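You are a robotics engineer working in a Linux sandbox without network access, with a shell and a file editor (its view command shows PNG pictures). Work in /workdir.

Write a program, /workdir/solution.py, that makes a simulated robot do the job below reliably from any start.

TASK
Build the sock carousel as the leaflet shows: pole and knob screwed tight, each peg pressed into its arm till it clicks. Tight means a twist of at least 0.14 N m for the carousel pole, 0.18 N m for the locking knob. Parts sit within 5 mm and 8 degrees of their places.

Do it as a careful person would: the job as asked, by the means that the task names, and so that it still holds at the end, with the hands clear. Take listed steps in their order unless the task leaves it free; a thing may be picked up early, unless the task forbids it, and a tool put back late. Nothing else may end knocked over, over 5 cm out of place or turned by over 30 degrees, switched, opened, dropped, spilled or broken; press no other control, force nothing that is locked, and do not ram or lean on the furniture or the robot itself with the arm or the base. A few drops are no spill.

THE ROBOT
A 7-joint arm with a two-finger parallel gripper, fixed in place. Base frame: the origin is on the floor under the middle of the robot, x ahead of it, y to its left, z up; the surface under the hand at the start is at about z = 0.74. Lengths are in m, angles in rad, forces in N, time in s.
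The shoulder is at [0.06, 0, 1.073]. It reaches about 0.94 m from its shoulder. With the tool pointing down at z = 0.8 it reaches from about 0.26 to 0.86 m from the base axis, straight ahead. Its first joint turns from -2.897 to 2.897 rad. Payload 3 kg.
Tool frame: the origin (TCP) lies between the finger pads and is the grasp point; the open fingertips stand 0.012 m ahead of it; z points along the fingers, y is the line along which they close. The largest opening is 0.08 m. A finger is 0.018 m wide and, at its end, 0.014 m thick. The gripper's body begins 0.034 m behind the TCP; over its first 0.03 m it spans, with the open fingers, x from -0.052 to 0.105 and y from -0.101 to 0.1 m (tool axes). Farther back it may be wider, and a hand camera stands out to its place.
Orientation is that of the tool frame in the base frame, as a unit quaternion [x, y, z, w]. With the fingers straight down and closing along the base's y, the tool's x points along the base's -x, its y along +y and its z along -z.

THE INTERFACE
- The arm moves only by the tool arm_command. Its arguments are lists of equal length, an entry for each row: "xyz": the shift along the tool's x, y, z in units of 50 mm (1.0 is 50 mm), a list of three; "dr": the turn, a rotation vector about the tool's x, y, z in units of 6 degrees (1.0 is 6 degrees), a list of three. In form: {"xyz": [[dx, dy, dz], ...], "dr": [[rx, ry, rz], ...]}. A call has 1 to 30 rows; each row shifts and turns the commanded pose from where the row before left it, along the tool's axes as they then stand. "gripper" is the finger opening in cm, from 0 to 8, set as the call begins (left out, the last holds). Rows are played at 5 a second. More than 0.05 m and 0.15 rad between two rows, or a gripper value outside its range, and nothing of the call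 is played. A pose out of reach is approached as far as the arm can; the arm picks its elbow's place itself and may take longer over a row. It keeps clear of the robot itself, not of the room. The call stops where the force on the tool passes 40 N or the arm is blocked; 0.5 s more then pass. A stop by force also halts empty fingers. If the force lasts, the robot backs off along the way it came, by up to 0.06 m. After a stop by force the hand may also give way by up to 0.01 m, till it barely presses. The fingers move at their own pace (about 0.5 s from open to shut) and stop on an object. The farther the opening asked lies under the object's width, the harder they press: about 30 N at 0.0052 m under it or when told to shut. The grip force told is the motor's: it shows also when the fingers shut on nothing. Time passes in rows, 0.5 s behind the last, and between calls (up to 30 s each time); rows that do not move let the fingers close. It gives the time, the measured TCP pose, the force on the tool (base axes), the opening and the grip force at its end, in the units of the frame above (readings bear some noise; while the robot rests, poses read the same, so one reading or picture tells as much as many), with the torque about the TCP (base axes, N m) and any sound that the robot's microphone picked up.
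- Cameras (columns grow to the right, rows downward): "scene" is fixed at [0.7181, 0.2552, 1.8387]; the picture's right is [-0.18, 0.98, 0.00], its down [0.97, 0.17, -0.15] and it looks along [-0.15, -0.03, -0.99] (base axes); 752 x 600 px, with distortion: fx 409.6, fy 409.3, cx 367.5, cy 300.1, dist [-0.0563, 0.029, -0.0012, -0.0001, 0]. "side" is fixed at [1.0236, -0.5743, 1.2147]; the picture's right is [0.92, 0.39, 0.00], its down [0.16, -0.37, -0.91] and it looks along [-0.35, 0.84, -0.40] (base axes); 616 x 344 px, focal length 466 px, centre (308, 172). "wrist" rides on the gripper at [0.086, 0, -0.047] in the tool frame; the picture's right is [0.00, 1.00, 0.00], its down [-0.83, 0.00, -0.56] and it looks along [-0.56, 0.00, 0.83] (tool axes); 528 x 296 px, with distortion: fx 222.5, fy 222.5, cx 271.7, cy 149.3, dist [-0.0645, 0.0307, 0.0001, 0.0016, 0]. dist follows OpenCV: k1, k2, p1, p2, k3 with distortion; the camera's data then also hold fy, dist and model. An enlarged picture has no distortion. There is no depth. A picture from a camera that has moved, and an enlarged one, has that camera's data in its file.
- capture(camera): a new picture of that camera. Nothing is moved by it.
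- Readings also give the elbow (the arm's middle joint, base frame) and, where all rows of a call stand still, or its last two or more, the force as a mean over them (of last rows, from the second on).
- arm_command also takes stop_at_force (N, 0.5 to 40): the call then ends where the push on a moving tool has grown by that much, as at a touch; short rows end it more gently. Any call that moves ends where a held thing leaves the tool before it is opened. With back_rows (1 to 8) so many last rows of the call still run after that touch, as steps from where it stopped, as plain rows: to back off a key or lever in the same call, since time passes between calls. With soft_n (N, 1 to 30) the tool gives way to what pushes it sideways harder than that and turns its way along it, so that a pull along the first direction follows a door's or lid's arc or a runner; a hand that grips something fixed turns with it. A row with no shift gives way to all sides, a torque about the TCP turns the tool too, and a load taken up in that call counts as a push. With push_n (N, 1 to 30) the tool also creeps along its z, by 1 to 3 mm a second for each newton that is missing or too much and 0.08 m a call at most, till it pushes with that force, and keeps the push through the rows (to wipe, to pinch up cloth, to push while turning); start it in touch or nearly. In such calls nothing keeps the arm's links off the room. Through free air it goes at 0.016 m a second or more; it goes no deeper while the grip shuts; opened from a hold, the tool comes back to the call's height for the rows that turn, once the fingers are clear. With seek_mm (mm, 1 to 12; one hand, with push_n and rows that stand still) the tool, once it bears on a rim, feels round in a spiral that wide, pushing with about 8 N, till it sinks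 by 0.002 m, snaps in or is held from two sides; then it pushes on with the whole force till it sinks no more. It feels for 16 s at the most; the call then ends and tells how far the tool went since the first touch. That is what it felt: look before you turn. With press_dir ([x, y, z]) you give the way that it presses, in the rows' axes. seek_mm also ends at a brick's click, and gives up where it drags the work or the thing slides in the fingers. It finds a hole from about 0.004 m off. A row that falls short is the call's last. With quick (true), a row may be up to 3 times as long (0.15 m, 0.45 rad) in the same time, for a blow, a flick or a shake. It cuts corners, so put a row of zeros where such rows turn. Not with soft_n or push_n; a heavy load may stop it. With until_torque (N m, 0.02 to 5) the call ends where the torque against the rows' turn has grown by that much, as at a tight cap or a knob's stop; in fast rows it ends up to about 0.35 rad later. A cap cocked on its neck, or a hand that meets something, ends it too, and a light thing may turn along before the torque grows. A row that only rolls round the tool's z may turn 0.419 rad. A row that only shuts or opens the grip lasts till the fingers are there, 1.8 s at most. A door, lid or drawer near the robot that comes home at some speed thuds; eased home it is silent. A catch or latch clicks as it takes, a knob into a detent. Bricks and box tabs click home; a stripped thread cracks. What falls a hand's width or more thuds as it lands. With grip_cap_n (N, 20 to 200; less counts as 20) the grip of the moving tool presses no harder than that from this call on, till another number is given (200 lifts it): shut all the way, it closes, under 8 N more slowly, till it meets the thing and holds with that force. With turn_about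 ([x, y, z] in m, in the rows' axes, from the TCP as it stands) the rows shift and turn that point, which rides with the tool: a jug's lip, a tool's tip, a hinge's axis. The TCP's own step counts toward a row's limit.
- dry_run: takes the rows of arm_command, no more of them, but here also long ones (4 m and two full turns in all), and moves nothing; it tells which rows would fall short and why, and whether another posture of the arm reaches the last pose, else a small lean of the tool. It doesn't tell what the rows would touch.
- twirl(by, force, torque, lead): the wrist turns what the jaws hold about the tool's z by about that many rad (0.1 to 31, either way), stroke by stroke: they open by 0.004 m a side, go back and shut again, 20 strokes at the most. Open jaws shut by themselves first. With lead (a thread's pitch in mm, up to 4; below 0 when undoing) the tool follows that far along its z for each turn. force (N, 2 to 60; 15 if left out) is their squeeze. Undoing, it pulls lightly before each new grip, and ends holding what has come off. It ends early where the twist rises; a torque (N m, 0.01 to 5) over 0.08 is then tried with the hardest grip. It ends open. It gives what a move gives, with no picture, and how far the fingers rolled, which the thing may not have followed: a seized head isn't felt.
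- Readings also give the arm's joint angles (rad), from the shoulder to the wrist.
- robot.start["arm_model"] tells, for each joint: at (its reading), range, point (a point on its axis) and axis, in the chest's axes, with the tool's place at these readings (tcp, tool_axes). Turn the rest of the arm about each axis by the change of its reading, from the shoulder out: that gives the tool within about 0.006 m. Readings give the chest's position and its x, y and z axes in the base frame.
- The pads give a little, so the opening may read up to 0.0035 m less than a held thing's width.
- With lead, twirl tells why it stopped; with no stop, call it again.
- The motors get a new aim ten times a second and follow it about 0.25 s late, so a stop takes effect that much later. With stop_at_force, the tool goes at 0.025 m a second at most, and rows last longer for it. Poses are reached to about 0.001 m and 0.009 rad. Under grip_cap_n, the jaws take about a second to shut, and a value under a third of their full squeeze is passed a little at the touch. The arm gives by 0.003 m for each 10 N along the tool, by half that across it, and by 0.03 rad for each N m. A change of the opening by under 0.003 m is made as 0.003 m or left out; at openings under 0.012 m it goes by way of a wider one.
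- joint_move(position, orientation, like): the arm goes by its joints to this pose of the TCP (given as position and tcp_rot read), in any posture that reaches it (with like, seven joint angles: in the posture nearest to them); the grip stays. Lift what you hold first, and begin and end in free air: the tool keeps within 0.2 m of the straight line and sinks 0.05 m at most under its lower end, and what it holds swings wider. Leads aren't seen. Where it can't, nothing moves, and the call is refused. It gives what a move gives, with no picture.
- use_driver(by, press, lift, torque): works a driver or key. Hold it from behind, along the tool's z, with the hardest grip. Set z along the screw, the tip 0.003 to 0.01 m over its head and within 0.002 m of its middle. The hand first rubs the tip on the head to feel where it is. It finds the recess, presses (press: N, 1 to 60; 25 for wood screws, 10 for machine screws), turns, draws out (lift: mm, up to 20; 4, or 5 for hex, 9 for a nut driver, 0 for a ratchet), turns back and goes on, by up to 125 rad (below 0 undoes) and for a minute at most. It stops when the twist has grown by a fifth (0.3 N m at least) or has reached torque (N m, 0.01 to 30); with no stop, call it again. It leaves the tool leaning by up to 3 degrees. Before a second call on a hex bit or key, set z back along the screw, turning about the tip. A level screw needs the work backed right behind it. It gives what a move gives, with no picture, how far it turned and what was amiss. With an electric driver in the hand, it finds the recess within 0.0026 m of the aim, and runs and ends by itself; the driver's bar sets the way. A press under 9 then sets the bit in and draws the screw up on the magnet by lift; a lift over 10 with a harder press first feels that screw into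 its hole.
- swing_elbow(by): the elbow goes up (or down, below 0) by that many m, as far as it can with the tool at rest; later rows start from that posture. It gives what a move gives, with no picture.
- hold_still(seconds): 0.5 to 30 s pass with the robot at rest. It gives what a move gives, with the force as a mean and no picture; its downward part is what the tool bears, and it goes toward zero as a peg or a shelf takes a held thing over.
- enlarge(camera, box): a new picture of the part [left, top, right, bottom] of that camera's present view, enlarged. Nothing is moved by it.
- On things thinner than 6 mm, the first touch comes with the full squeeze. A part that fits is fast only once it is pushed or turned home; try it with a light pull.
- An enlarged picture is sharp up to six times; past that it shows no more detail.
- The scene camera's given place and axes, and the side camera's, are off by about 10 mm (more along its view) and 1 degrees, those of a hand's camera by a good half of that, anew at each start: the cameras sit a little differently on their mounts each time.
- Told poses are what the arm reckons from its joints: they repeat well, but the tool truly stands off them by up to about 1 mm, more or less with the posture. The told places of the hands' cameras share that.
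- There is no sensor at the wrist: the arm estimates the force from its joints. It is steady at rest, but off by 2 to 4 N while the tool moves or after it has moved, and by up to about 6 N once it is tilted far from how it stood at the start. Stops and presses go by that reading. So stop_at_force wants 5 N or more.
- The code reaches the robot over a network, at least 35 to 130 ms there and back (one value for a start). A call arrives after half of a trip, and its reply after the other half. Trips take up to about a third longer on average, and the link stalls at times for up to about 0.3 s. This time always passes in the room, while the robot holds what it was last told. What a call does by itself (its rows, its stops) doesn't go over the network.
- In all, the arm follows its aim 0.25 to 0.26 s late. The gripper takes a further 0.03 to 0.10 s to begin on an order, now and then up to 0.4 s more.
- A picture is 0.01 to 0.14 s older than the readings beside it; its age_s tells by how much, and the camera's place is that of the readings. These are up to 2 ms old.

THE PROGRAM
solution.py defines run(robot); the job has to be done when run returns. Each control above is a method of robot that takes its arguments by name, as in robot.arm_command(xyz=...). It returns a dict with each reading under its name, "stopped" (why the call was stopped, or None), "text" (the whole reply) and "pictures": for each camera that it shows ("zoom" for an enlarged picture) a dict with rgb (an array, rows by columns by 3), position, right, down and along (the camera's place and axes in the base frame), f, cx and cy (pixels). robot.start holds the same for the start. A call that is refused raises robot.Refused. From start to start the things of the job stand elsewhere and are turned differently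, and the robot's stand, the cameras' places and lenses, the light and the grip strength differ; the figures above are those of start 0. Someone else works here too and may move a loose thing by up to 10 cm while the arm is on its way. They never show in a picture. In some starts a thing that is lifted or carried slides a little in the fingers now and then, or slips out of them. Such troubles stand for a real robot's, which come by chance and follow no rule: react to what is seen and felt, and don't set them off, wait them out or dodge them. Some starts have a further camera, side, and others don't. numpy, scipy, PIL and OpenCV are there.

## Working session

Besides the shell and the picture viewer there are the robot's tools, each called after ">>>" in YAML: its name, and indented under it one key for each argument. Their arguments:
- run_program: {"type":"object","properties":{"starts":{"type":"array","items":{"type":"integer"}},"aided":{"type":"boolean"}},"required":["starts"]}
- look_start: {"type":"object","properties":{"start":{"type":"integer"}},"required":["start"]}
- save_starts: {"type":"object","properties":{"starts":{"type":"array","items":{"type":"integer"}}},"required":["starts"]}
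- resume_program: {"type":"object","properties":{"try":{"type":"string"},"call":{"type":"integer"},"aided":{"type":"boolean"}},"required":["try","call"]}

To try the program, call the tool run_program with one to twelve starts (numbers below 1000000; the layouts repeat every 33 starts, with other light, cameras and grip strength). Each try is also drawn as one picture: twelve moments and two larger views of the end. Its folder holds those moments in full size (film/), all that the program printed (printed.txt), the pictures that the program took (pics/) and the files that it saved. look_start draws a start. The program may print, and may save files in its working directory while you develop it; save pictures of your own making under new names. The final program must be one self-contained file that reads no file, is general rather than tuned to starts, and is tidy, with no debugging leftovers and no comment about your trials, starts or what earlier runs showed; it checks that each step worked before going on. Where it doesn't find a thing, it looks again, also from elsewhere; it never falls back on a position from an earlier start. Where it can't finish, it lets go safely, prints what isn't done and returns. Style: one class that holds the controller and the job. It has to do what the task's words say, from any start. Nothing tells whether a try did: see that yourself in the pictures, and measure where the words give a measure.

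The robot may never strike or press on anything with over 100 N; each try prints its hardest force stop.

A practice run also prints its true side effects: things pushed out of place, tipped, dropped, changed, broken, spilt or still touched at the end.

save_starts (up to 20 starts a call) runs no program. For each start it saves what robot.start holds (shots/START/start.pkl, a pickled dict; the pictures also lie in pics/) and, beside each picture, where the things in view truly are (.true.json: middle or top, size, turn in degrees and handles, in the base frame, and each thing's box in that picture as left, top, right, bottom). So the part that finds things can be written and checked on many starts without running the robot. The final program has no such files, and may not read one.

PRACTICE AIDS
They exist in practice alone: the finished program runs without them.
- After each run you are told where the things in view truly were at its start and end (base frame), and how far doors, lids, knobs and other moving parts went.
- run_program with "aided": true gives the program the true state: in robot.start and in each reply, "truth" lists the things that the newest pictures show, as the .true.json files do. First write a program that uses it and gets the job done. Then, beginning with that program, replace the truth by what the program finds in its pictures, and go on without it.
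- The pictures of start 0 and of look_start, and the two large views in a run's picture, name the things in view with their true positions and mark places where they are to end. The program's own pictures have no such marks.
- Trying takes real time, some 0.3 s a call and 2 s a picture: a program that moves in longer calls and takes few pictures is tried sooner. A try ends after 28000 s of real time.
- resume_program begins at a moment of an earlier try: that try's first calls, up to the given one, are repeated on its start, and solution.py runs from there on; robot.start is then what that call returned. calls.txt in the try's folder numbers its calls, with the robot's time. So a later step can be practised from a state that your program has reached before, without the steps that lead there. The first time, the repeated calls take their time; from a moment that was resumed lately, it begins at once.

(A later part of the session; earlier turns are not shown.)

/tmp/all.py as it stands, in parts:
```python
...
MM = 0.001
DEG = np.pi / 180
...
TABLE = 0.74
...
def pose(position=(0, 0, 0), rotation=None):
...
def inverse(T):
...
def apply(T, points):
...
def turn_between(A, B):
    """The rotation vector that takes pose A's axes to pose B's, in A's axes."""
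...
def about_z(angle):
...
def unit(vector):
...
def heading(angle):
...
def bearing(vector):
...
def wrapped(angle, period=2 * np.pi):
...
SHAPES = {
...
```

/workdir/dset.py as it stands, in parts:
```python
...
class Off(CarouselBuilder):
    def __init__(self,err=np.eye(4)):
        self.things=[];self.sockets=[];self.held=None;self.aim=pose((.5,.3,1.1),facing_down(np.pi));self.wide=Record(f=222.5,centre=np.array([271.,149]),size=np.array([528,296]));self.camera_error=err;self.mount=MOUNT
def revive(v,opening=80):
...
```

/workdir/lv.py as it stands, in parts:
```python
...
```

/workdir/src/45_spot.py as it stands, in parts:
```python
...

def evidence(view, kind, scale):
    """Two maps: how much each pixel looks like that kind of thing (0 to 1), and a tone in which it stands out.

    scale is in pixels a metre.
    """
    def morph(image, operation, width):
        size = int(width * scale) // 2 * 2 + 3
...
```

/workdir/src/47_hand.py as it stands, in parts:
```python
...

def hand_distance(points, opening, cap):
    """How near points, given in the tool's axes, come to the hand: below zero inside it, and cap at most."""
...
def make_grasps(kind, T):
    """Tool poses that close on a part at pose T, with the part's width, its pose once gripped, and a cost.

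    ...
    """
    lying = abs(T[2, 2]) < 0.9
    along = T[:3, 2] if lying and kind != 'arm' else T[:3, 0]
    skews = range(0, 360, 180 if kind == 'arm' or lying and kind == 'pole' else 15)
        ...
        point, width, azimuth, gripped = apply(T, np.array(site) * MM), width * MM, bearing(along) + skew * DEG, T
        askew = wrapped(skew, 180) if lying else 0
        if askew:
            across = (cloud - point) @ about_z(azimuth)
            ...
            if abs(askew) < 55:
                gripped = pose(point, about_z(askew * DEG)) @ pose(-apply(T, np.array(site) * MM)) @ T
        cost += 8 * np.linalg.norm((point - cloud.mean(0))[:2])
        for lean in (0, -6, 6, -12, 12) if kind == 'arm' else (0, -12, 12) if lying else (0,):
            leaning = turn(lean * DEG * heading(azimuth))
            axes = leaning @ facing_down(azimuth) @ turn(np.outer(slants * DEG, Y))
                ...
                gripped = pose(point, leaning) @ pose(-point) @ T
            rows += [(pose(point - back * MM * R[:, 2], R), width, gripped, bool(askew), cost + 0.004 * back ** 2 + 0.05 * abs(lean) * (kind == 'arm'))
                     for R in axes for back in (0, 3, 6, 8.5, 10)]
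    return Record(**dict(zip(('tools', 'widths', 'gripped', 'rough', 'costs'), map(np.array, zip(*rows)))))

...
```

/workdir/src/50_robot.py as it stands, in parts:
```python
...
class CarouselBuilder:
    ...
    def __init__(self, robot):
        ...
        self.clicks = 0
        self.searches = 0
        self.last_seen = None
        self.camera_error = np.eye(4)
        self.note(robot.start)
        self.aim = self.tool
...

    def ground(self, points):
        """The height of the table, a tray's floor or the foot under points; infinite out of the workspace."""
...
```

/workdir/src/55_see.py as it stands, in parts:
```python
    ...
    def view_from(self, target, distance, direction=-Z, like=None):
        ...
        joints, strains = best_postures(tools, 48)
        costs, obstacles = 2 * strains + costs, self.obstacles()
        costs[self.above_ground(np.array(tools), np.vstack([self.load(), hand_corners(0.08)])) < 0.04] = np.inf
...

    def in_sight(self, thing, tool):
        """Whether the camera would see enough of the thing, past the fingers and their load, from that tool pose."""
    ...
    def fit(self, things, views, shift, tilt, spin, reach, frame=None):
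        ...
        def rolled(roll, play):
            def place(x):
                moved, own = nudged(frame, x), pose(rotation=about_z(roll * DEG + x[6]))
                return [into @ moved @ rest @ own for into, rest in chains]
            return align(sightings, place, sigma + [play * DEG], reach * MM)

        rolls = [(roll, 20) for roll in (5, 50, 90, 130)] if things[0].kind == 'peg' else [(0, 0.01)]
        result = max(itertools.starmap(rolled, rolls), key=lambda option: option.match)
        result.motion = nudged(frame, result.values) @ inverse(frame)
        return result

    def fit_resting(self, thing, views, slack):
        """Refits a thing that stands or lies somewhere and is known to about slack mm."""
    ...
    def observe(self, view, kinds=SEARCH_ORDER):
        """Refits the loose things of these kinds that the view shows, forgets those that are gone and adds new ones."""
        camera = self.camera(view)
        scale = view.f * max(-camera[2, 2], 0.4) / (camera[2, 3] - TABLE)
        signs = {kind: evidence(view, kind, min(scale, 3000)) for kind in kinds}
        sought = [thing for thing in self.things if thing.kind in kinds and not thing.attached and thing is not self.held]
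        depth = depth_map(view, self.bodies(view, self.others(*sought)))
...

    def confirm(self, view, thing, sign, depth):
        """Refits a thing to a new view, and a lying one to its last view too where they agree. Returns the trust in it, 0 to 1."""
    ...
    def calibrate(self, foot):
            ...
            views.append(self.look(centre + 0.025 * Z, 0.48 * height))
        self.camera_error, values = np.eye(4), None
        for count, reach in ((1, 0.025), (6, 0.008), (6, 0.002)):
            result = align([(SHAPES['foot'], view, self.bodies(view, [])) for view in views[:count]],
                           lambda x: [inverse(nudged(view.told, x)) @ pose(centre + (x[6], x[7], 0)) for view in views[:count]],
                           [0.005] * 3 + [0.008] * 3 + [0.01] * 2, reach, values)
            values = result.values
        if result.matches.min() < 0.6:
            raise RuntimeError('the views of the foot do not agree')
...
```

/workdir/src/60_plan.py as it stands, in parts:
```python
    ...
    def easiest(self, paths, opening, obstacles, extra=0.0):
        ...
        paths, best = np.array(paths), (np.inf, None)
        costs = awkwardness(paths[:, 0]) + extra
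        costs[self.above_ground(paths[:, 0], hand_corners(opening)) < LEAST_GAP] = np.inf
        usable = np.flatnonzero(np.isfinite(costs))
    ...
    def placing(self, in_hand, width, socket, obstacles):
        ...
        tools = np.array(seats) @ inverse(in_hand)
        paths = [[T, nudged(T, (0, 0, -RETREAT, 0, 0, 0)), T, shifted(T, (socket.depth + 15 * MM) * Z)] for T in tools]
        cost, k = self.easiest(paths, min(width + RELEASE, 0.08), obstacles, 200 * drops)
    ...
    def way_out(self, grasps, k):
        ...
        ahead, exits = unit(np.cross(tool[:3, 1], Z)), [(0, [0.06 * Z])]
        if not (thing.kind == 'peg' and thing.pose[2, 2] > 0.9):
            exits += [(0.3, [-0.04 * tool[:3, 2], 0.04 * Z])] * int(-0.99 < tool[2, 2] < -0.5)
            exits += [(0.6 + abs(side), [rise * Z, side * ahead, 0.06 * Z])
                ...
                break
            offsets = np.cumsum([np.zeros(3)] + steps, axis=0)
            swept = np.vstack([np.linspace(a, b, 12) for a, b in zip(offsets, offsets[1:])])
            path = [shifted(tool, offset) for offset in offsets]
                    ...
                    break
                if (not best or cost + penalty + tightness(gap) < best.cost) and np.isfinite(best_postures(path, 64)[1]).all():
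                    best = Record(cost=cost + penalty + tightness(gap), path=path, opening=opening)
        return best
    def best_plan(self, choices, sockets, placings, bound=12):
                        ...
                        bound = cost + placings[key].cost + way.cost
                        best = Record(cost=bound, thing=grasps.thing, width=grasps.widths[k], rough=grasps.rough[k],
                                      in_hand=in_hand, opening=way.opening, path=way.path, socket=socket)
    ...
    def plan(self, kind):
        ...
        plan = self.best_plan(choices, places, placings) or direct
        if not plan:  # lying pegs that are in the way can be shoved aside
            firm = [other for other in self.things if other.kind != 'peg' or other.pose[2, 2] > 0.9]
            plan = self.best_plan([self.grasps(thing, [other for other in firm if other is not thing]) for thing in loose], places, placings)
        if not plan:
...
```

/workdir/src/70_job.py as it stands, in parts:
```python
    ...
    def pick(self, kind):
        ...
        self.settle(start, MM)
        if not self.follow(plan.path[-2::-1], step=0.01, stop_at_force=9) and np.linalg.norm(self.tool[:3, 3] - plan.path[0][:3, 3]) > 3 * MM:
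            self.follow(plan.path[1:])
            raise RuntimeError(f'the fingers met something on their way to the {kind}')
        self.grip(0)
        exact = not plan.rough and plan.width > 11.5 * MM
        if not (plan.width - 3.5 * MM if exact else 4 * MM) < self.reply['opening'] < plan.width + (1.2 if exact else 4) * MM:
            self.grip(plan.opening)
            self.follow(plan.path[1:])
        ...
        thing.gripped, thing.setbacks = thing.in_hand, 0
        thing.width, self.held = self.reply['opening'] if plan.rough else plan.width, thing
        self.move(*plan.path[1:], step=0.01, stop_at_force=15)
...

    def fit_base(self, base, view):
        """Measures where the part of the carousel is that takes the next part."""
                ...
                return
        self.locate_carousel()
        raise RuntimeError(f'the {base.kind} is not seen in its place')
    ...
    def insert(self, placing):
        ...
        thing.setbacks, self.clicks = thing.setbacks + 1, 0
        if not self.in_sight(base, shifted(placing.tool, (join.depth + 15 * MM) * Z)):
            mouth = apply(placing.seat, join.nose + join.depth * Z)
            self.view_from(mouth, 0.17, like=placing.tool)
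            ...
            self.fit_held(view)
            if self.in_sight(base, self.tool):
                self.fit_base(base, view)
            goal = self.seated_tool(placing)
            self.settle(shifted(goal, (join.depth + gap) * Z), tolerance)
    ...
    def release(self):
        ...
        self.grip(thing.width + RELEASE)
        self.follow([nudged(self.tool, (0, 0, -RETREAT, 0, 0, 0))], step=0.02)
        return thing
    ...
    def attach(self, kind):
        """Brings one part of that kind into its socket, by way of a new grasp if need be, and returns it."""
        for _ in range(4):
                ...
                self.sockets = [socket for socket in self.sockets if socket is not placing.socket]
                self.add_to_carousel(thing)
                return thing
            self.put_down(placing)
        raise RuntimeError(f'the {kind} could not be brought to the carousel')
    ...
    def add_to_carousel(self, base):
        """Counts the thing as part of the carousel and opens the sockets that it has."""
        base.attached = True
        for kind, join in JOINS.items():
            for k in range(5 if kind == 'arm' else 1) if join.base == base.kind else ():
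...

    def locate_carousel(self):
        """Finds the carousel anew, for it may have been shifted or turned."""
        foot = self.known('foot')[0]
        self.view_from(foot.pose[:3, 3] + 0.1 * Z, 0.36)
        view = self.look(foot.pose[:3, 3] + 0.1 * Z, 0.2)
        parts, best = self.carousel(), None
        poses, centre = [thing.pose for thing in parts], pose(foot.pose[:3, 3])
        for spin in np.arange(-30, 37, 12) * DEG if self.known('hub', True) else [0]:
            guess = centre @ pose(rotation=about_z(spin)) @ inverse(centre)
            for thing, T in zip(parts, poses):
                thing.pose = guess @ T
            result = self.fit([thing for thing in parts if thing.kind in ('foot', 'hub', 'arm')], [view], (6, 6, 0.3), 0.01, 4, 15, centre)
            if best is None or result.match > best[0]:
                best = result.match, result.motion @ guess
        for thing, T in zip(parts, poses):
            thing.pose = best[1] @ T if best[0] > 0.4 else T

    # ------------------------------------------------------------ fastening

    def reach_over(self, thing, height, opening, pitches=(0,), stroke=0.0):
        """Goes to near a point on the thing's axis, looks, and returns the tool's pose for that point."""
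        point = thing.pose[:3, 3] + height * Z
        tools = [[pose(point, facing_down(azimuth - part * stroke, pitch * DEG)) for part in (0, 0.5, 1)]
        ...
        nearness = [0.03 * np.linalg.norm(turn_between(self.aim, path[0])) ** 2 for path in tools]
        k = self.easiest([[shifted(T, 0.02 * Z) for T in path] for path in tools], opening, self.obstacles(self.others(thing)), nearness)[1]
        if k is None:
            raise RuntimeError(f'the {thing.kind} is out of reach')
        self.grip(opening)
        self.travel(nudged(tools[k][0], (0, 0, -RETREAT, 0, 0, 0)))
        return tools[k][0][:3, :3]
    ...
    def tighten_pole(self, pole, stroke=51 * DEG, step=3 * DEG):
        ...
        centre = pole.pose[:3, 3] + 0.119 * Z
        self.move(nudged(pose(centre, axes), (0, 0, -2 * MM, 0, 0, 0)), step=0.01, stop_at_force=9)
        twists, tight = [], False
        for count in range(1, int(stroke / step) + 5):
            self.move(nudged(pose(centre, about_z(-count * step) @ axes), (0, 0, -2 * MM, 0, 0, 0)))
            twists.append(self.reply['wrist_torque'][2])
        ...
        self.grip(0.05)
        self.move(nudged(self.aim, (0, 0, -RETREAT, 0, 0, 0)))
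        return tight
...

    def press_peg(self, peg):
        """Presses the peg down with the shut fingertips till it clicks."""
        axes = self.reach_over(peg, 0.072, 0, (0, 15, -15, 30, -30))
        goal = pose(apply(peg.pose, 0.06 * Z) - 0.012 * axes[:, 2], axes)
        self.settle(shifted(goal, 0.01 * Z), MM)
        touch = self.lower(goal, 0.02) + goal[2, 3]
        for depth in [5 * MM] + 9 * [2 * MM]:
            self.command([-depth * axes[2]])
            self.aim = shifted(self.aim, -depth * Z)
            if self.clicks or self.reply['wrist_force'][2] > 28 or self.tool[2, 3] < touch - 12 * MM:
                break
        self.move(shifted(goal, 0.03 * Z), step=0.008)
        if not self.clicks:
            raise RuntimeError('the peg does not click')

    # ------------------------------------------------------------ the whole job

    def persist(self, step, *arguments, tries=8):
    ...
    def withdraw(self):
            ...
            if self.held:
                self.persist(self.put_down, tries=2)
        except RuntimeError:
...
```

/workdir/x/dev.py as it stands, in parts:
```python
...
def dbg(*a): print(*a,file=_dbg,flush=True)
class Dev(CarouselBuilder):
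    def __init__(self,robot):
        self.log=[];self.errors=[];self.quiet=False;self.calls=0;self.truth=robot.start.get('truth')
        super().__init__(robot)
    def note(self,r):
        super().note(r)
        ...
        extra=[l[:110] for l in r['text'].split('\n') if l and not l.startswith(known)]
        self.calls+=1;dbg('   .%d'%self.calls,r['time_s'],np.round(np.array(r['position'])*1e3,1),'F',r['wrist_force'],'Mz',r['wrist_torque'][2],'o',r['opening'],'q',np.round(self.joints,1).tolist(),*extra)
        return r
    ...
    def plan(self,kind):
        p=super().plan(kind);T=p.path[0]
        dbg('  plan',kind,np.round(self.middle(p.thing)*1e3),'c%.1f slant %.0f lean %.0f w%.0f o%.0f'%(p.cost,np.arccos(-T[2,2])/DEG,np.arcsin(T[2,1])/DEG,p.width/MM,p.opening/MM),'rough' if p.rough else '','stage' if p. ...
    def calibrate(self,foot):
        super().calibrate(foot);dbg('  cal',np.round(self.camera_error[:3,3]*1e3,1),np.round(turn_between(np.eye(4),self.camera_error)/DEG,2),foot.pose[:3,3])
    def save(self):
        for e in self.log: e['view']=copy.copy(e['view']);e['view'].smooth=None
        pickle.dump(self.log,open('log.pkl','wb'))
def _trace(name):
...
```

```bash
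cd /workdir && cat > /tmp/e.py <<'E'
from ed import *
rep('''        self.camera_error, values = np.eye(4), None
        for count, reach in ((1, 0.025), (6, 0.008), (6, 0.002)):
            result = align([(SHAPES['foot'], view, self.bodies(view, [])) for view in views[:count]],
                           lambda x: [inverse(nudged(view.told, x)) @ pose(centre + (x[6], x[7], 0)) for view in views[:count]],
                           [0.005] * 3 + [0.008] * 3 + [0.01] * 2, reach, values)
            values = result.values
''','''
        def place(x):
            """x holds the camera's error, the foot's offset, and the arm's own error in each view."""
            return [inverse(nudged(view.told, x)) @ pose(centre + (x[6], x[7], 0) + off) for view, off in zip(views, x[8:].reshape(-1, 3))]

        self.camera_error, values = np.eye(4), None
        for count, reach, play in ((1, 25, 0.01), (6, 8, 0.01), (6, 3, 0.5), (6, 2, 0.5)):
            result = align([(SHAPES['foot'], view, self.bodies(view, [])) for view in views[:count]], place,
                           [0.005] * 3 + [0.008] * 3 + [0.01] * 2 + [play * MM] * 18, reach * MM, values)
            values = result.values
''')
# variety after failures
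rep('''        self.searches = 0
''','''        self.searches = 0
        self.failures = 0
        self.chance = np.random.default_rng(0)
''')
rep('''    def ground(self, points):''','''    def whim(self, count):
        """Random costs that grow with each failure in a row, so that a step is tried in another way."""
        return 0.3 * self.failures * self.chance.random(count)

    def ground(self, points):''')
rep("costs = awkwardness(paths[:, 0]) + extra\n","costs = awkwardness(paths[:, 0]) + extra + self.whim(len(paths))\n")
rep("costs, obstacles = 2 * strains + costs, self.obstacles()","costs, obstacles = 2 * strains + costs + self.whim(len(costs)), self.obstacles()")
fun('persist','''
    def persist(self, step, tries):
        """Runs a step, and again where it goes wrong."""
        for self.failures in range(tries):
            try:
                return step()
            except (RuntimeError, self.robot.Refused) as error:
                reason = error
        raise RuntimeError(reason)
''')
fun('build','''
    def missing(self):
        """The kinds of the parts that are still to be fitted and made fast, in the leaflet's order."""
        return [kind for kind, count in PART_COUNTS.items() for _ in range(count - sum(part.fast for part in self.known(kind, True)))]

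    def advance(self):
        """Does the next step: makes fast the part that was last put on, or else puts on the next."""
        kind = self.missing()[0]
        for part in self.known(kind, True):
            if not part.fast:
                {'pole': self.screw_pole, 'knob': self.screw_knob, 'peg': self.press_peg}[kind](part)
                part.fast = True
                return
        self.attach(kind)

    def build(self):
        try:
            while self.missing():
                self.persist(self.advance if self.carousel() else self.survey, 8)
            print('The carousel is built.')
        except RuntimeError as error:
            print(f'The carousel is not finished, for {error}. Still to be fitted: {", ".join(self.missing())}.')
        self.withdraw()
''')
rep("self.persist(self.put_down, tries=2)","self.persist(self.put_down, 2)")
rep('''        base.attached = True
''','''        base.attached, base.fast, base.turns = True, base.kind in ('foot', 'hub', 'arm'), THREAD_TURNS.get(base.kind)
''')
rep('''by way of a new grasp if need be, and returns it."""''','''by way of a new grasp if need be."""''')
rep('''                self.add_to_carousel(thing)
                return thing
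''','''                return self.add_to_carousel(thing)
''')
# reach_over
rep('''        k = self.easiest([[shifted(T, 0.02 * Z) for T in path] for path in tools], opening, self.obstacles(self.others(thing)), nearness)[1]
''','''        paths = [[backed(path[0]), *path, backed(path[-1])] for path in tools]
        k = self.easiest(paths, opening, self.obstacles(self.others(thing)), nearness)[1]
''')
rep("self.travel(nudged(tools[k][0], (0, 0, -RETREAT, 0, 0, 0)))","self.travel(paths[k][0])")
rep("paths = [[T, nudged(T, (0, 0, -RETREAT, 0, 0, 0)), T,","paths = [[T, backed(T), T,")
rep("self.follow([nudged(self.tool, (0, 0, -RETREAT, 0, 0, 0))], step=0.02)","self.follow([backed(self.tool)], step=0.02)")
rep("self.move(nudged(self.aim, (0, 0, -RETREAT, 0, 0, 0)))","self.move(backed(self.aim))")
rep("self.move(nudged(pose(centre, axes), (0, 0, -2 * MM, 0, 0, 0)), step","self.move(backed(pose(centre, axes), 2 * MM), step")
rep("self.move(nudged(pose(centre, about_z(-count * step) @ axes), (0, 0, -2 * MM, 0, 0, 0)))","self.move(backed(pose(centre, about_z(-count * step) @ axes), 2 * MM))")
rep('''def hand_distance(''','''def backed(tool, distance=RETREAT):
    return tool @ pose(-distance * Z)


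def hand_distance(''')
rep('''Goes to near a point on the thing's axis, looks, and returns the tool's pose for that point.''','''Goes to just short of a point on the thing's axis, with room to turn by stroke there. Returns the tool's axes.''')
# grasps of standing pegs
rep('''            rows += [(pose(point - back * MM * R[:, 2], R), width, gripped, bool(askew), cost + 0.004 * back ** 2 + 0.05 * abs(lean) * (kind == 'arm'))
                     for R in axes for back in (0, 3, 6, 8.5, 10)]
''','''            rows += [(pose(point + back * MM * (Z if racked else -R[:, 2]), R), width, gripped, bool(askew),
                      cost + 0.004 * back ** 2 + 0.05 * abs(lean) * (kind == 'arm')) for R in axes for back in (0, 3, 6, 8.5, 10)]
''')
rep('''    lying = abs(T[2, 2]) < 0.9
    along =''','''    lying, racked = abs(T[2, 2]) < 0.9, kind == 'peg' and T[2, 2] > 0.9
    along =''')
rep('''        if not (thing.kind == 'peg' and thing.pose[2, 2] > 0.9):
            exits += [(0.3''','''        if thing.kind == 'peg' and thing.pose[2, 2] > 0.9:
            exits += [(0.6 + abs(side), [0.052 * Z, side * ahead]) for side in (0.03, -0.03, 0.06, -0.06)]
        else:
            exits += [(0.3''')
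rep('''            offsets = np.cumsum([np.zeros(3)] + steps, axis=0)
''','''            offsets = np.cumsum([np.zeros(3), *steps, 0.08 * Z], axis=0)
''')
rep('''np.isfinite(best_postures(path, 64)[1]).all():
                    best = Record(cost=cost + penalty + tightness(gap), path=path, opening=opening)''','''np.isfinite(best_postures(path[:-1], 64)[1]).all():
                    best = Record(cost=cost + penalty + tightness(gap), path=path[:-1], opening=opening)''')
# sight of the socket
fun('in_sight','''
    def in_sight(self, base, tool):
        """Whether the camera would see the base well from that tool pose, past the fingers and their load. Of an arm, only the ring counts."""
        view = Record(**{**vars(self.wide), 'told': tool @ self.mount, 'fingers': self.fingers()})
        bodies = self.bodies(view, [Record(kind=self.held.kind, pose=tool @ self.held.in_hand), *self.others(base, self.held), base])
        points = expected_edges(*bodies[-1], view, bodies[:-1])[0]
        if base.kind != 'arm':
            return len(points) > 25
        steep = unit(view.told[:3, 3] - apply(base.pose, RING_RADIUS * X))[2] > 0.45
        return steep and (points[:, 0] > RING_RADIUS - 12 * MM).sum() > 20
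''')
fun('fit_base','''
    def fit_base(self, base, views):
        """Measures where the part of the carousel is that takes the next part. An arm has some play of its own."""
        parts = [base, *self.known('hub'), *self.known('foot')] if base.kind == 'arm' else [base]
        for slack in (2, 5):
            result = self.fit(parts, views, (slack, slack, 0.3), 0.01, 1.5 * slack if base.kind in ('hub', 'arm') else 0.01, 2.5 * slack, pose(base.pose[:3, 3]))
            if result.matches[0] > 0.5:
                break
        motions = [(thing, result.motion) for thing in self.carousel()]
        if base.kind == 'arm':
            moved = Record(kind='arm', pose=result.motion @ base.pose)
        return
''')
E
sed -i '/^fun(.fit_base/,$d' /tmp/e.py; PYTHONPATH=. python3 /tmp/e.py
```

```text
(no output)
```

```bash
cd /workdir && cat > /tmp/e.py <<'E'
from ed import *
fun('fit_base','''
    def fit_base(self, base, view, needed=True):
        """Measures where the part of the carousel is that takes the next part."""
        for slack in (1.5, 5) if needed else (1,):
            if base.kind == 'arm':
                result, moved = self.fit([base], [view], slack, 1.5, 1, 3 * slack, base.pose @ pose(RING_RADIUS * X)), [base]
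            else:
                spin = 2 * slack if base.kind == 'hub' else 0.01
                result, moved = self.fit([base], [view], (slack, slack, 0.3), 0.01, spin, 2 * slack, base.pose), self.carousel()
            if result.match > 0.55 and result.count > 20:
                for thing in moved:
                    thing.pose = result.motion @ thing.pose
                return
        if needed:
            self.locate_carousel()
            raise RuntimeError(f'the {base.kind} is not seen in its place')
''')
rep('''        if not self.in_sight(base, shifted(placing.tool, (join.depth + 15 * MM) * Z)):
''','''        in_sight = self.in_sight(base, shifted(placing.tool, (join.depth + 15 * MM) * Z))
        if not in_sight:
''')
rep('''            if self.in_sight(base, self.tool):
                self.fit_base(base, view)
''','''            self.fit_base(base, view, in_sight)
''')
fun('locate_carousel','''
    def locate_carousel(self):
        """Finds the carousel anew, for it may have been shifted or turned."""
        foot, parts = self.known('foot')[0], self.carousel()
        centre, poses = foot.pose[:3, 3], [thing.pose for thing in parts]
        self.view_from(centre + 0.08 * Z, 0.38, unit(0.45 * heading(bearing(centre)) - Z))
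        view = self.look(centre + 0.08 * Z, 0.21)
        camera, depth = self.camera(view), depth_map(view, self.bodies(view, self.others(*parts)))
        spotted = max(spot(view, camera, evidence(view, 'foot', camera), depth, STANCES['foot'][0], self.ground),
                      key=lambda guess: guess[0], default=(0, foot.pose))[1][:3, 3]
        places = [centre] + [np.append(spotted[:2], TABLE)] * int(np.linalg.norm((spotted - centre)[:2]) > 0.01)
        best = 0.4, np.eye(4)
        for place, spin in itertools.product(places, np.arange(-36, 36, 12) * DEG if self.known('hub', True) else [0]):
            guess = pose(place, about_z(spin)) @ pose(-centre)
            for thing, T in zip(parts, poses):
                thing.pose = guess @ T
            result = self.fit([thing for thing in parts if thing.kind in ('foot', 'hub', 'arm')], [view], (6, 6, 0.1), 0.01, 4, 15, pose(place))
            if result.match - 0.1 * abs(spin) > best[0]:
                best = result.match - 0.1 * abs(spin), result.motion @ guess
        for thing, T in zip(parts, poses):
            thing.pose = best[1] @ T
''')
rep('''def evidence(view, kind, scale):
    """Two maps: how much each pixel looks like that kind of thing (0 to 1), and a tone in which it stands out.

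    scale is in pixels a metre.
    """
''','''def evidence(view, kind, camera):
    """Two maps: how much each pixel looks like that kind of thing (0 to 1), and a tone in which it stands out."""
    scale = min(view.f * max(-camera[2, 2], 0.4) / (camera[2, 3] - TABLE), 3000)

''')
rep('''        camera = self.camera(view)
        scale = view.f * max(-camera[2, 2], 0.4) / (camera[2, 3] - TABLE)
        signs = {kind: evidence(view, kind, min(scale, 3000)) for kind in kinds}
''','''        signs = {kind: evidence(view, kind, self.camera(view)) for kind in kinds}
''')
fun('press_peg','''
    def press_peg(self, peg):
        """Presses the peg down with the shut fingertips till it clicks, but not so far that the carousel tips."""
        axes = self.reach_over(peg, 0.072, 0, (0, 15, -15, 30, -30))
        goal = pose(apply(peg.pose, 0.06 * Z) - 0.012 * axes[:, 2], axes)
        self.settle(shifted(goal, 0.01 * Z), MM)
        touch = self.lower(goal, 0.02) + goal[2, 3]
        for depth in [5 * MM] + 16 * [2 * MM]:
            if self.clicks or self.reply['wrist_force'][2] > min(28 + 3 * self.failures, 35) or self.tool[2, 3] < touch - 9 * MM:
                break
            self.command([-depth * axes[2]])
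            self.aim = shifted(self.aim, -depth * Z)
        self.move(shifted(goal, 0.03 * Z), step=0.008)
        self.locate_carousel()
        if not self.clicks:
            raise RuntimeError('the peg does not click')
''')
E
PYTHONPATH=. python3 /tmp/e.py; n=$(grep -n "heard: snap stopped" runs/025_start11/debug.txt | head -1 | cut -d: -f1); ./s.sh 025_start11 $((n-8)) $((n+4))
```

```text
look 67
 fit peg [67] match [1.] n 51 [-0. 0. 0.4] [-0.7 -1.8 0.1 14.1] at [338.2 452.2 856.6] tilt 1.8
> press_peg peg
 .263 746.1 [356.9 486. 957.9] F [-1.3 -2.1 2.8] Mz 0.08 o 0.0
 .264 748.9 [338.1 452.8 973.9] F [-1.3 -1.6 1.6] Mz 0.07 o 0.0
 .265 749.8 [335.8 453.1 939.2] F [-1.3 -0.6 0.8] Mz 0.0 o 0.0
 .266 751.5 [336.6 454. 925.1] F [0.0 -1.2 3.1] Mz 0.0 o 0.0 heard: snap stopped in row 6: touch
 .267 752.3 [336.2 453.9 924.3] F [-2.1 -2.4 10.5] Mz 0.01 o 0.0
 .268 753.9 [336. 451.7 957.9] F [-2.8 -0.9 1.9] Mz -0.02 o 0.0
> attach peg
> pick peg
```

```bash
cd /workdir && cat > /tmp/e.py <<'E'
from ed import *
rep('''            if self.clicks or self.reply['wrist_force'][2] > min(28 + 3 * self.failures, 35) or self.tool[2, 3] < touch - 9 * MM:
                break
            self.command([-depth * axes[2]])
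            self.aim = shifted(self.aim, -depth * Z)
''','''            self.command([-depth * axes[2]])
            self.aim = shifted(self.aim, -depth * Z)
            if self.clicks or self.reply['wrist_force'][2] > min(28 + 3 * self.failures, 35) or self.tool[2, 3] < touch - 9 * MM:
                break
''')
rep('''        super().__init__(robot)
    def note''','''        super().__init__(Counted(robot));self.snaps={}
    def snap(self,why):
        d={k:v for k,v in vars(self).items() if k not in('robot','log','snaps','errors')};d['reply']={k:v for k,v in self.reply.items() if k!='pictures'}
        memo={}
        for t in self.things:
            if getattr(t,'view',None) is not None: memo[id(t.view)]=t.view.n
        self.snaps[self.robot.n]=copy.deepcopy(d,memo);dbg('@ %d %s'%(self.robot.n,why))
    def advance(self):
        self.snap('advance %s %d'%(self.missing()[0],self.failures));return super().advance()
    def restore(self,folder,n):
        self.log,snaps=pickle.load(open(folder+'/log.pkl','rb')),pickle.load(open(folder+'/snaps.pkl','rb'));vars(self).update(snaps[n])
        if hasattr(self,'robot'): self.robot.n=n
        for t in self.things:
            t.view=self.log[t.view]['view'];t.view.smooth=cv2.GaussianBlur(t.view.rgb.astype(np.float32),(0,0),.8)
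    def note''')
rep('''class Dev(CarouselBuilder):''','''class Counted:
    def __init__(self,r): self.r=r;self.n=0;self.start=r.start;self.Refused=r.Refused
    def __getattr__(self,k):
        def f(**a): self.n+=1;return getattr(self.r,k)(**a)
        return f
class Dev(CarouselBuilder):''')
rep('''        pickle.dump(self.log,open('log.pkl','wb'))''','''        for s in self.snaps.values(): s['wide'].smooth=s['wide'].rgb=None
        pickle.dump(self.log,open('log.pkl','wb'));pickle.dump(self.snaps,open('snaps.pkl','wb'))''')
rep("dbg('   .%d'%self.calls,","dbg('   .%d'%self.robot.n,")
E
PYTHONPATH=. python3 /tmp/e.py
cat > x/full.py <<'E'
def run(robot):
    c=Dev(robot)
    try: c.build()
    finally:
        c.save();print('t %d cpu %.0f'%(c.reply['time_s'],time.process_time()),len(c.errors),'; '.join(list(dict.fromkeys(c.errors))[:5]))
E
cat > res.sh <<'E'
#!/bin/bash
# res.sh RUN CALL [steps]
cd /workdir; cat > /tmp/res.py <<F
def run(robot):
    robot.start.setdefault('pictures',{})['wrist']=dict(rgb=np.zeros((8,8,3),np.uint8),f=1,cx=1,cy=1,right=X,down=Y,along=Z,position=X)
    c=Dev(robot);c.restore('/workdir/runs/$1',$2);m=c.missing;stop=max(len(m())-${3:-99},0);c.missing=lambda:m()*(len(m())>stop)
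    try: c.build()
    finally:
        c.save();print('t %d cpu %.0f'%(c.reply['time_s'],time.process_time()),len(c.errors),'; '.join(list(dict.fromkeys(c.errors))[:5]))
F
./mk.sh /tmp/res.py
E
chmod +x res.sh
cat >> dset.py <<'E'
def snap(run,n):
    c=Off();L=pickle.load(open(f'/workdir/runs/{run}/log.pkl','rb'));vars(c).update(pickle.load(open(f'/workdir/runs/{run}/snaps.pkl','rb'))[n])
    for t in c.things: t.view=revive(L[t.view]['view'])
    c.L=L;return c
E
sed -i 's/self.things=\[\];self.sockets=\[\];self.held=None;/self.things=[];self.sockets=[];self.held=None;self.failures=0;self.chance=np.random.default_rng(0);/' dset.py
cat > t.py <<'E'
from dset import *
def desc(p,pl):
    T=p.path[0];G=inverse(p.in_hand)
    return 'c%.1f sl%d/%d w%d+%d%s'%(p.cost,np.arccos(-T[2,2])/DEG,np.arccos(-pl.tool[2,2])/DEG,p.width/MM,round((p.opening-p.width)/MM),'' if len(p.path)==2 else ' x%d'%len(p.path))
def setup(s):
    c=Off();c.things=pickle.load(open('data/scenes.pkl','rb'))[s%100];[setattr(t,'misses',[]) for t in c.things];foot=c.known('foot')[0];note=''
    if s>=100:
        r=np.random.default_rng(s);obs=cKDTree(c.obstacles(c.others(foot)).data[:,:2])
        for _ in range(1000):
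            d=r.uniform(.04,.1)*heading(r.uniform(0,7))
            if obs.query((foot.pose[:3,3]+d)[:2])[0]>.085: foot.pose=shifted(foot.pose,d);note='r%d(%+d)'%(np.linalg.norm(foot.pose[:2,3])*1e3,d[:2]@unit(foot.pose[:2,3])*1e3);break
    c.add_to_carousel(foot);c.search=lambda k:None
    return c,note
if __name__=='__main__':
  for s in map(int,sys.argv[1:]):
    c,note=setup(s);out=[];t0=time.time()
    for kind,n in PART_COUNTS.items():
        o=[];t1=time.time()
        if not c.open_sockets(kind): break
        for _ in range(min(n,len(c.known(kind)))):
            try:
                for tr in range(3):
                    p=c.plan(kind);t=p.thing;t.in_hand=p.in_hand;t.width=p.width;c.held=t;pl=c.first_placing([p.socket]);c.held=None
                    if p.cost>3.2 or not p.socket.base: o.append(desc(p,pl)+('' if p.socket.base else ' R' if p.rough else ' S'))
                    t.pose=pl.seat.copy()
                    if p.socket.base: break
            except RuntimeError as e: o.append('NONE');break
            if kind=='pole': t.pose=pose(t.pose[:3,3]-.005*Z)
            if kind=='peg': t.pose[2,3]-=.0145
            c.sockets=[k for k in c.sockets if k is not p.socket];c.add_to_carousel(t)
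        if o: out.append(kind+': '+', '.join(o))
    print(s,note,'%.0fs'%(time.time()-t0),' | '.join(out),flush=True)
E
export OMP_NUM_THREADS=1 OPENBLAS_NUM_THREADS=1; (timeout 570 python3 t.py 100 101 102 103 104 105 106 107 108 109 > /tmp/o1 2>&1 &  timeout 570 python3 t.py 110 111 112 113 114 115 116 117 118 119 > /tmp/o2 2>&1; wait); cat /tmp/o1 /tmp/o2
```

```text
100 r586(-66) 19s pole: c2.9 sl15/14 w22+14 S
101 r574(-86) 82s pole: c2.1 sl15/14 w22+14 S | peg: c4.2 sl22/22 w27+14 x3 R, c4.7 sl19/19 w25+14 R, c6.6 sl37/37 w55+14 x4 R
102 r550(-49) 58s peg: c4.0 sl7/8 w25+14 R, c4.5 sl15/14 w59+14 R
103 r617(+41) 42s peg: c4.1 sl22/22 w60+14 R
104 r623(+51) 74s peg: c4.3 sl15/17 w12+14 R, c4.7 sl15/14 w34+14 x4 R
105 r732(+77) 60s peg: c2.4 sl15/17 w22+14 S, c4.1 sl0/4 w60+14 R, NONE
106 r674(-26) 46s peg: c3.8 sl15/18 w11+14 S, c4.1 sl22/20 w27+14 R
107 r619(-11) 39s peg: c5.6 sl7/7 w60+14 x4 R
108 r523(-57) 27s peg: c3.3 sl0/2 w22+14 S
109 r722(+29) 49s peg: c2.1 sl15/16 w22+14 S, c4.4 sl15/15 w60+14 x3 R
110 r618(-95) 0s 
111 r669(+44) 20s 
112 r698(+33) 41s peg: c3.4 sl0/3 w22+14 S, c3.5 sl19/19 w22+14 S
113 r759(+44) 84s pole: c3.1 sl0/0 w22+14 S | peg: c4.1 sl7/7 w60+14 R, c5.3 sl22/26 w24+14 R
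114 r761(+82) 31s peg: c3.3 sl7/8 w22+14 S
115 r679(-72) 51s peg: c4.2 sl0/10 w11+14 x4 S, c4.3 sl14/14 w22+14 S
116 r626(+35) 37s peg: c4.8 sl45/44 w25+14 x3 R
117 r672(+85) 29s peg: NONE
118 r663(+71) 69s pole: c2.0 sl7/9 w22+14 S | peg: c4.7 sl37/38 w25+14 x3 R, c6.5 sl37/37 w60+14 R
119 r571(+13) 44s peg: NONE
```

```bash
cd /workdir && cat > t4.py <<'E'
from t import *
def upto(s):
    c,note=setup(s)
    for kind,n in PART_COUNTS.items():
        for _ in range(min(n,len(c.known(kind)))):
            try:
                for tr in range(3):
                    p=c.plan(kind);t=p.thing;t.in_hand=p.in_hand;t.width=p.width;c.held=t;pl=c.first_placing([p.socket]);c.held=None
                    t.pose=pl.seat.copy()
                    if p.socket.base: break
            except RuntimeError as e: return c
            if kind=='pole': t.pose=pose(t.pose[:3,3]-.005*Z)
            if kind=='peg': t.pose[2,3]-=.0145
            c.sockets=[k for k in c.sockets if k is not p.socket];c.add_to_carousel(t)
def top(c,centre,half=.15,px=450,extra=None):
    im=np.full((px,px,3),60,np.uint8);P=[];C=[]
    for t in c.things:
        p=apply(t.pose,SHAPES[t.kind].cloud);col=np.array({'pink':(255,100,170),'green':(60,200,60),'white':(230,230,230),'blue':(60,90,255)}[SHAPES[t.kind].colour])
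        P.append(p);C.append(col*np.clip(.45+(p[:,2:]-TABLE)*10,0,1))
    if extra is not None: P.append(extra);C.append(np.tile((255,255,0),(len(extra),1)))
    P=np.vstack(P);C=np.vstack(C)
    for k in np.argsort(P[:,2]):
        u=(P[k,:2]-centre[:2])/half*px/2
        if abs(u).max()<px/2: cv2.circle(im,(int(px/2-u[1]),int(px/2-u[0])),2,C[k].tolist(),-1)
    return im
if __name__=='__main__':
  ims=[]
  for s in map(int,sys.argv[1:]):
    c=upto(s);del c.search;pickle.dump((c.things,c.sockets),open(f'/tmp/none{s}.pkl','wb'));p=c.known('peg',False);tr=inverse(c.known('peg tray')[0].pose)
    for t in p: print(s,apply(tr@t.pose,[(0,0,0),(0,0,.052)])*1e3)
    ims.append(top(c,c.middle(p[0])))
  sheet(ims,3)
E
OMP_NUM_THREADS=1 python3 t4.py 5 17 119
```

```text
5 [[  66.7849  -91.3534    8.2652]
 [ 108.313  -121.8886   15.1227]]
17 [[131.2007  -6.1978   4.8834]
 [136.2391 -57.6372  10.5931]]
119 [[-101.0053 -104.3877    7.2412]
 [-101.1198 -104.439    59.241 ]]
```

View /workdir/v/a.png

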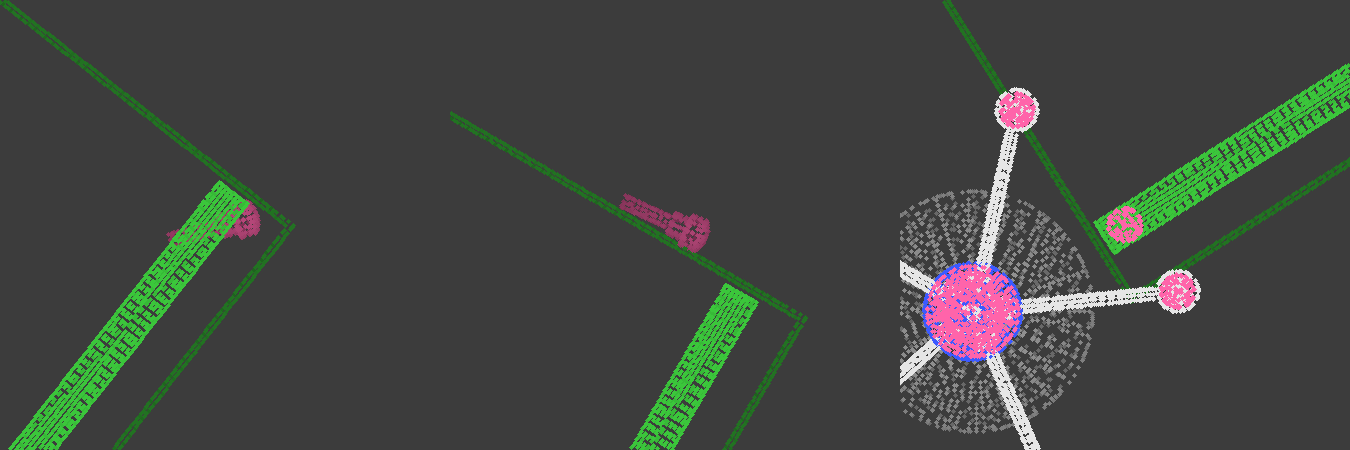

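```bash
cd /workdir && cat > t3.py <<'E'
from dset import *
for run in ['025_start3','025_start6']:
    L=pickle.load(open(f'runs/{run}/log.pkl','rb'));T0=None
    for n,e in enumerate(L):
        if n<10: continue
        c=Off(e['error']);c.things=[Record(kind=k,pose=T,attached=False) for k,T in e['things']]
        if not c.known('peg tray'): continue
        t=c.known('peg tray')[0];v=revive(e['view'])
        if np.linalg.norm(e['tool'][:2,3]-t.pose[:2,3])>.2: continue
        first=t.pose
        if T0 is not None: t.pose=T0
        r=c.fit([t],[v],(4,4,.1),.01,1.6,8)
        if r.count>30:
            T=r.motion@t.pose;print(run,n,r.count,round(r.match,2),np.round((T-first)[:2,3]*1e3,1),round(turn_between(first,T)[2]/DEG,1))
            if r.match>.6:T0=T
E
OMP_NUM_THREADS=1 python3 t3.py; grep "^look\|  plan p" runs/025_start3/debug.txt | tail -32 | cut -c1-100 | tr '\n' ' ' | sed 's/  */ /g;s/in_hand \[[^]]*\]//g'
```

```text
025_start3 10 350 0.7 [-1.6 -5.7] -0.3
025_start3 11 73 0.97 [-2.1  0.6] 0.2
025_start3 20 204 0.96 [ 0.7 -1.7] 0.0
025_start3 55 356 0.65 [1.9 0.5] -0.0
025_start3 59 475 0.8 [1.6 0.5] -0.0
025_start3 63 180 0.86 [-0.8  0.5] 0.3
025_start3 67 156 1.0 [ 0.6 -0.5] -0.2
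025_start3 71 322 0.56 [-1.   0.4] 0.3
025_start6 10 383 0.74 [2.  0.3] 0.2
025_start6 19 188 0.94 [ 2.1 -2. ] -0.2
025_start6 47 296 0.73 [ 1.4 -1.5] -1.3
025_start6 54 434 0.77 [2.7 0.4] -0.2
025_start6 58 508 0.8 [3.2 0.5] -0.1
025_start6 66 295 0.96 [-3.4 -1.7] -0.1
025_start6 67 297 0.98 [-3.1  0.2] -0.3
025_start6 79 184 0.47 [-0.5 -0.5] -0.1
025_start6 80 89 0.88 [-1. -0.] -0.2
look 56 look 57 look 58 plan peg [524. 126. 785.] c1.2 slant 0 lean 0 w22 o36 2  look 59 plan peg [524. 126. 785.] c0.7 slant 0 lean 0 w22 o36 2  look 60 look 61 look 62 plan peg [668. 63. 753.] c1.3 slant 30 lean 0 w22 o36 2  look 63 plan peg [668. 64. 755.] c0.8 slant 30 lean 0 w22 o36 2  look 64 look 65 look 66 plan peg [689. 172. 754.] c1.4 slant 23 lean 0 w22 o36 2  look 67 plan peg [690. 171. 754.] c0.9 slant 15 lean 0 w22 o36 2  look 68 look 69 look 70 plan peg [634. 57. 755.] c4.1 slant 8 lean 0 w59 o73 rough stage 2  look 71 plan peg [634. 57. 754.] c3.7 slant 15 lean 0 w59 o73 rough stage 2  plan peg [668. 199. 756.] c1.2 slant 38 lean 0 w22 o36 2  look 72 plan peg [673. 190. 755.] c1.3 slant 23 lean 0 w22 o36 2  look 73 plan peg [673. 190. 755.] c1.0 slant 30 lean 0 w22 o36 2  look 74 look 75 look 76 
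```

```bash
cd /workdir && n=$(grep -n "^look 71" runs/025_start3/debug.txt | cut -d: -f1); ./s.sh 025_start3 $n $((n+22)); python3 lv.py 025_start3 71 72
```

```text
look 71
 fit peg [71] match [1.] n 42 [-0.5 0. -0.4] [-0.4 0.2 0.3 -2.4] at [614.7 88.7 749.5] tilt 82.2
 fit peg [63 71] match [1. 1.] n 120 [ 0.4 0.2 -0.5] [ 0. 0.1 -0.2 -1.6] at [615.2 89. 749.1] tilt 82.3
 plan peg [634. 57. 754.] c3.7 slant 15 lean 0 w59 o73 rough stage 2 in_hand [-14.7 29. 9.3]
 .295 839.9 [627.1 59.6 822.9] F [-0.5 0.4 0.9] Mz 0.28 o 0.0737
 .296 842.8 [627.3 59.8 762.3] F [0.1 -1.1 0.1] Mz 0.25 o 0.0737
 .297 844.0 [627.3 59.8 762.4] F [-0.6 -0.6 1.4] Mz 0.31 o 0.0139
 .298 847.0 [627.4 60.3 822.9] F [-0.3 2.4 -3.2] Mz 0.32 o 0.0139
> put_down
 .299 853.6 [668.4 187.2 860.5] F [-1.4 -2.0 1.4] Mz 0.29 o 0.0139
 .300 854.8 [668.3 191.6 794.1] F [-1.0 0.2 0.1] Mz 0.24 o 0.0139
 .301 856.8 [669. 191.4 764.1] F [-1.5 0.2 0.0] Mz 0.32 o 0.0139
> release
 .302 857.7 [668.9 191.5 764.1] F [-1.5 0.2 0.0] Mz 0.31 o 0.0238
 .303 858.9 [656.9 193.7 807.6] F [-1.9 1.5 -0.7] Mz -0.04 o 0.0238
> pick peg
 plan peg [668. 199. 756.] c1.2 slant 38 lean 0 w22 o36 2 in_hand [36.5 -0. 40. ]
```

```bash
cd /workdir && cat > /tmp/e.py <<'E'
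from ed import *
rep('''        if not plan:
            raise RuntimeError(f'no grasp reaches the {kind}')
        return plan''','''        return plan or self.shove(loose[self.failures % len(loose)])

    def shove(self, thing):
        """A plan to push a part that no grasp reaches towards open ground, with the shut fingertips."""
        cloud, best = apply(thing.pose, SHAPES[thing.kind].cloud[::3]), Record(cost=np.inf)
        obstacles, around = (self.obstacles(things, thing.pose[:3, 3]) for things in (self.others(thing), self.things))
        low = cKDTree(obstacles.data[obstacles.data[:, 2] < TABLE + 0.1, :2])
        for angle, length in itertools.product(np.arange(0, 360, 20) * DEG, (0.02, 0.045)):
            way = heading(angle)
            swept = cloud + np.linspace(0.01, length, 6)[:, None, None] * way
            blocked = np.isfinite(obstacles.query(swept, distance_upper_bound=2 * MM)[0]).mean(1).sum()
            cost = 10 * blocked - 150 * np.minimum(low.query(swept[-1, :, :2])[0], 0.03).mean()
            for site, width, site_cost in SITES[thing.kind] if cost < best.cost else ():
                point = apply(thing.pose, np.array(site) * MM)
                lane = (cloud - point) @ about_z(angle)
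                point += way * (lane[np.abs(lane[:, 1]) < 14 * MM, 0].min() - 19 * MM)
                tools = [pose(point + rise * MM * Z, facing_down(angle + skew * DEG, pitch * DEG))
                         for rise in (9, 15) for skew in range(0, 360, 45) for pitch in (0, 20, -20, 40, -40)]
                paths = [[shifted(T, (length + 8 * MM) * way), T, backed(T, 0.06)] for T in tools]
                extra, k = self.easiest(paths, 0, obstacles, [0 if self.room(T, 0, around) > MM else np.inf for T in tools])
                if cost + site_cost + extra < best.cost:
                    best = Record(cost=cost + site_cost + extra, thing=thing, path=paths[k], opening=0, socket=None)
        if np.isinf(best.cost) or thing.kind in ('peg', 'pole') and thing.pose[2, 2] > 0.9:
            self.forget(thing)
            raise RuntimeError(f'the hand does not get at the {thing.kind}')
        return best''')
rep('''        if not self.follow(plan.path[-2::-1], step=0.01, stop_at_force=9) and np.linalg.norm(self.tool[:3, 3] - plan.path[0][:3, 3]) > 3 * MM:
            self.follow(plan.path[1:])
            raise RuntimeError(f'the fingers met something on their way to the {kind}')
        self.grip(0)
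        exact = not plan.rough and plan.width > 11.5 * MM
        if not (plan.width - 3.5 * MM if exact else 4 * MM) < self.reply['opening'] < plan.width + (1.2 if exact else 4) * MM:
''','''        for k in reversed(range(len(plan.path) - 1)):
            self.follow([plan.path[k]], step=0.01, stop_at_force=9)
            if np.linalg.norm(self.tool[:3, 3] - plan.path[k][:3, 3]) > 3 * MM or k == 0 and not plan.socket:
                self.follow(plan.path[k + 1:], step=0.02)
                self.forget(thing)
                raise RuntimeError(f'the fingers do not get round the {kind}')
        self.grip(0)
        under, over = (3.5, 1.2) if plan.width > 11.5 * MM else (4, 4)
        if not plan.width - under * MM < self.reply['opening'] < plan.width + over * MM:
''')
rep('''                self.follow(plan.path[k + 1:], step=0.02)
                self.forget(thing)
''','''                self.follow(plan.path[k + 1:], step=0.02)
''')
rep("thing.width, self.held = self.reply['opening'] if plan.rough else plan.width, thing","thing.width, self.held = plan.width, thing")
rep("width=grasps.widths[k], rough=grasps.rough[k],","width=grasps.shut[k],")
rep('''        askew = wrapped(skew, 180) if lying else 0
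''','''        askew, shut = wrapped(skew, 180) if lying else 0, width
''')
rep('''@ pose(-apply(T, np.array(site) * MM)) @ T
''','''@ pose(-apply(T, np.array(site) * MM)) @ T
            else:
                shut, cost = width, cost + 0.1 * abs(90 - abs(askew))
''')
rep("R), width, gripped, bool(askew),","R), width, shut, gripped, bool(askew),")
rep("('tools', 'widths', 'gripped',","('tools', 'widths', 'shut', 'gripped',")
rep("with the part's width, its pose once gripped, and a cost.","with the part's width, its width and pose once gripped, and a cost.")
rep('''        signs = {kind: evidence(view, kind, self.camera(view)) for kind in kinds}
''','''        for tray in self.known('peg tray') if self.carousel() else ():
            self.track(tray, view)
        signs = {kind: evidence(view, kind, self.camera(view)) for kind in kinds}
''')
rep('''    def confirm(self''','''    def track(self, tray, view):
        """Keeps up with a tray that may have been shifted, if the view shows enough of it."""
        before = tray.pose
        for slack, least_count in ((1.5, 50), (8, 150)):
            result = self.fit_resting(tray, [view], slack)
            if result.match > 0.6 and result.count > least_count:
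                return
            tray.pose = before

    def confirm(self''')
rep("p=super().plan(kind);T=p.path[0]\n","""p=super().plan(kind);T=p.path[0]
        if not p.socket: dbg('  plan shove',np.round(T[:3,3]*1e3),np.round((T-p.path[1])[:3,3]*1e3),p.cost);return p
""")
rep("'rough' if p.rough else ''","'rough' if p.opening>p.width+.0145 or p.width>.04 and kind=='peg' else ''")
E
PYTHONPATH=. python3 /tmp/e.py; sed -i "s/' R' if p.rough else ' S'/' S'/; s/p=c.plan(kind);t=p.thing;/p=c.plan(kind);t=p.thing\n                    if not p.socket: raise RuntimeError\n                    /" t.py t4.py
cat > t5.py <<'E'
from t4 import *
ims=[]
for s in (5,17):
    c=Off();c.things,c.sockets=pickle.load(open(f'/tmp/none{s}.pkl','rb'));c.search=lambda k:None
    for _ in range(3):
        t0=time.time();p=c.plan('peg');print(s,p.cost,p.socket is None,time.time()-t0,np.arccos(-p.path[0][2,2])/DEG,p.path[0][2,3])
        if p.socket: break
        f=make_shape('black',finger_solids(0,1)[:1]+finger_solids(0,-1)[:1]).corners
        ims.append(top(c,c.middle(p.thing),.1,extra=np.vstack([apply(T,f) for T in p.path[:2]]+[np.linspace(p.path[0][:3,3],p.path[1][:3,3],20)[8:]])))
        d=(p.path[0]-p.path[1])[:3,3];p.thing.pose=shifted(p.thing.pose,d-.008*unit(d))
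sheet(ims,3)
E
OMP_NUM_THREADS=1 python3 t5.py
```

```text
5 8.846147908209332 True 20.713911294937134 20.00000000000001 0.7641226769579718
5 5.3423846886115545 False 16.924722909927368 15.000000000000018 0.7647819352208625
17 -3.987392892617774 True 14.22524380683899 0.0 0.7655931077007672
17 3.338048768552884 False 11.238475322723389 7.500000000000012 0.75654177686901
```

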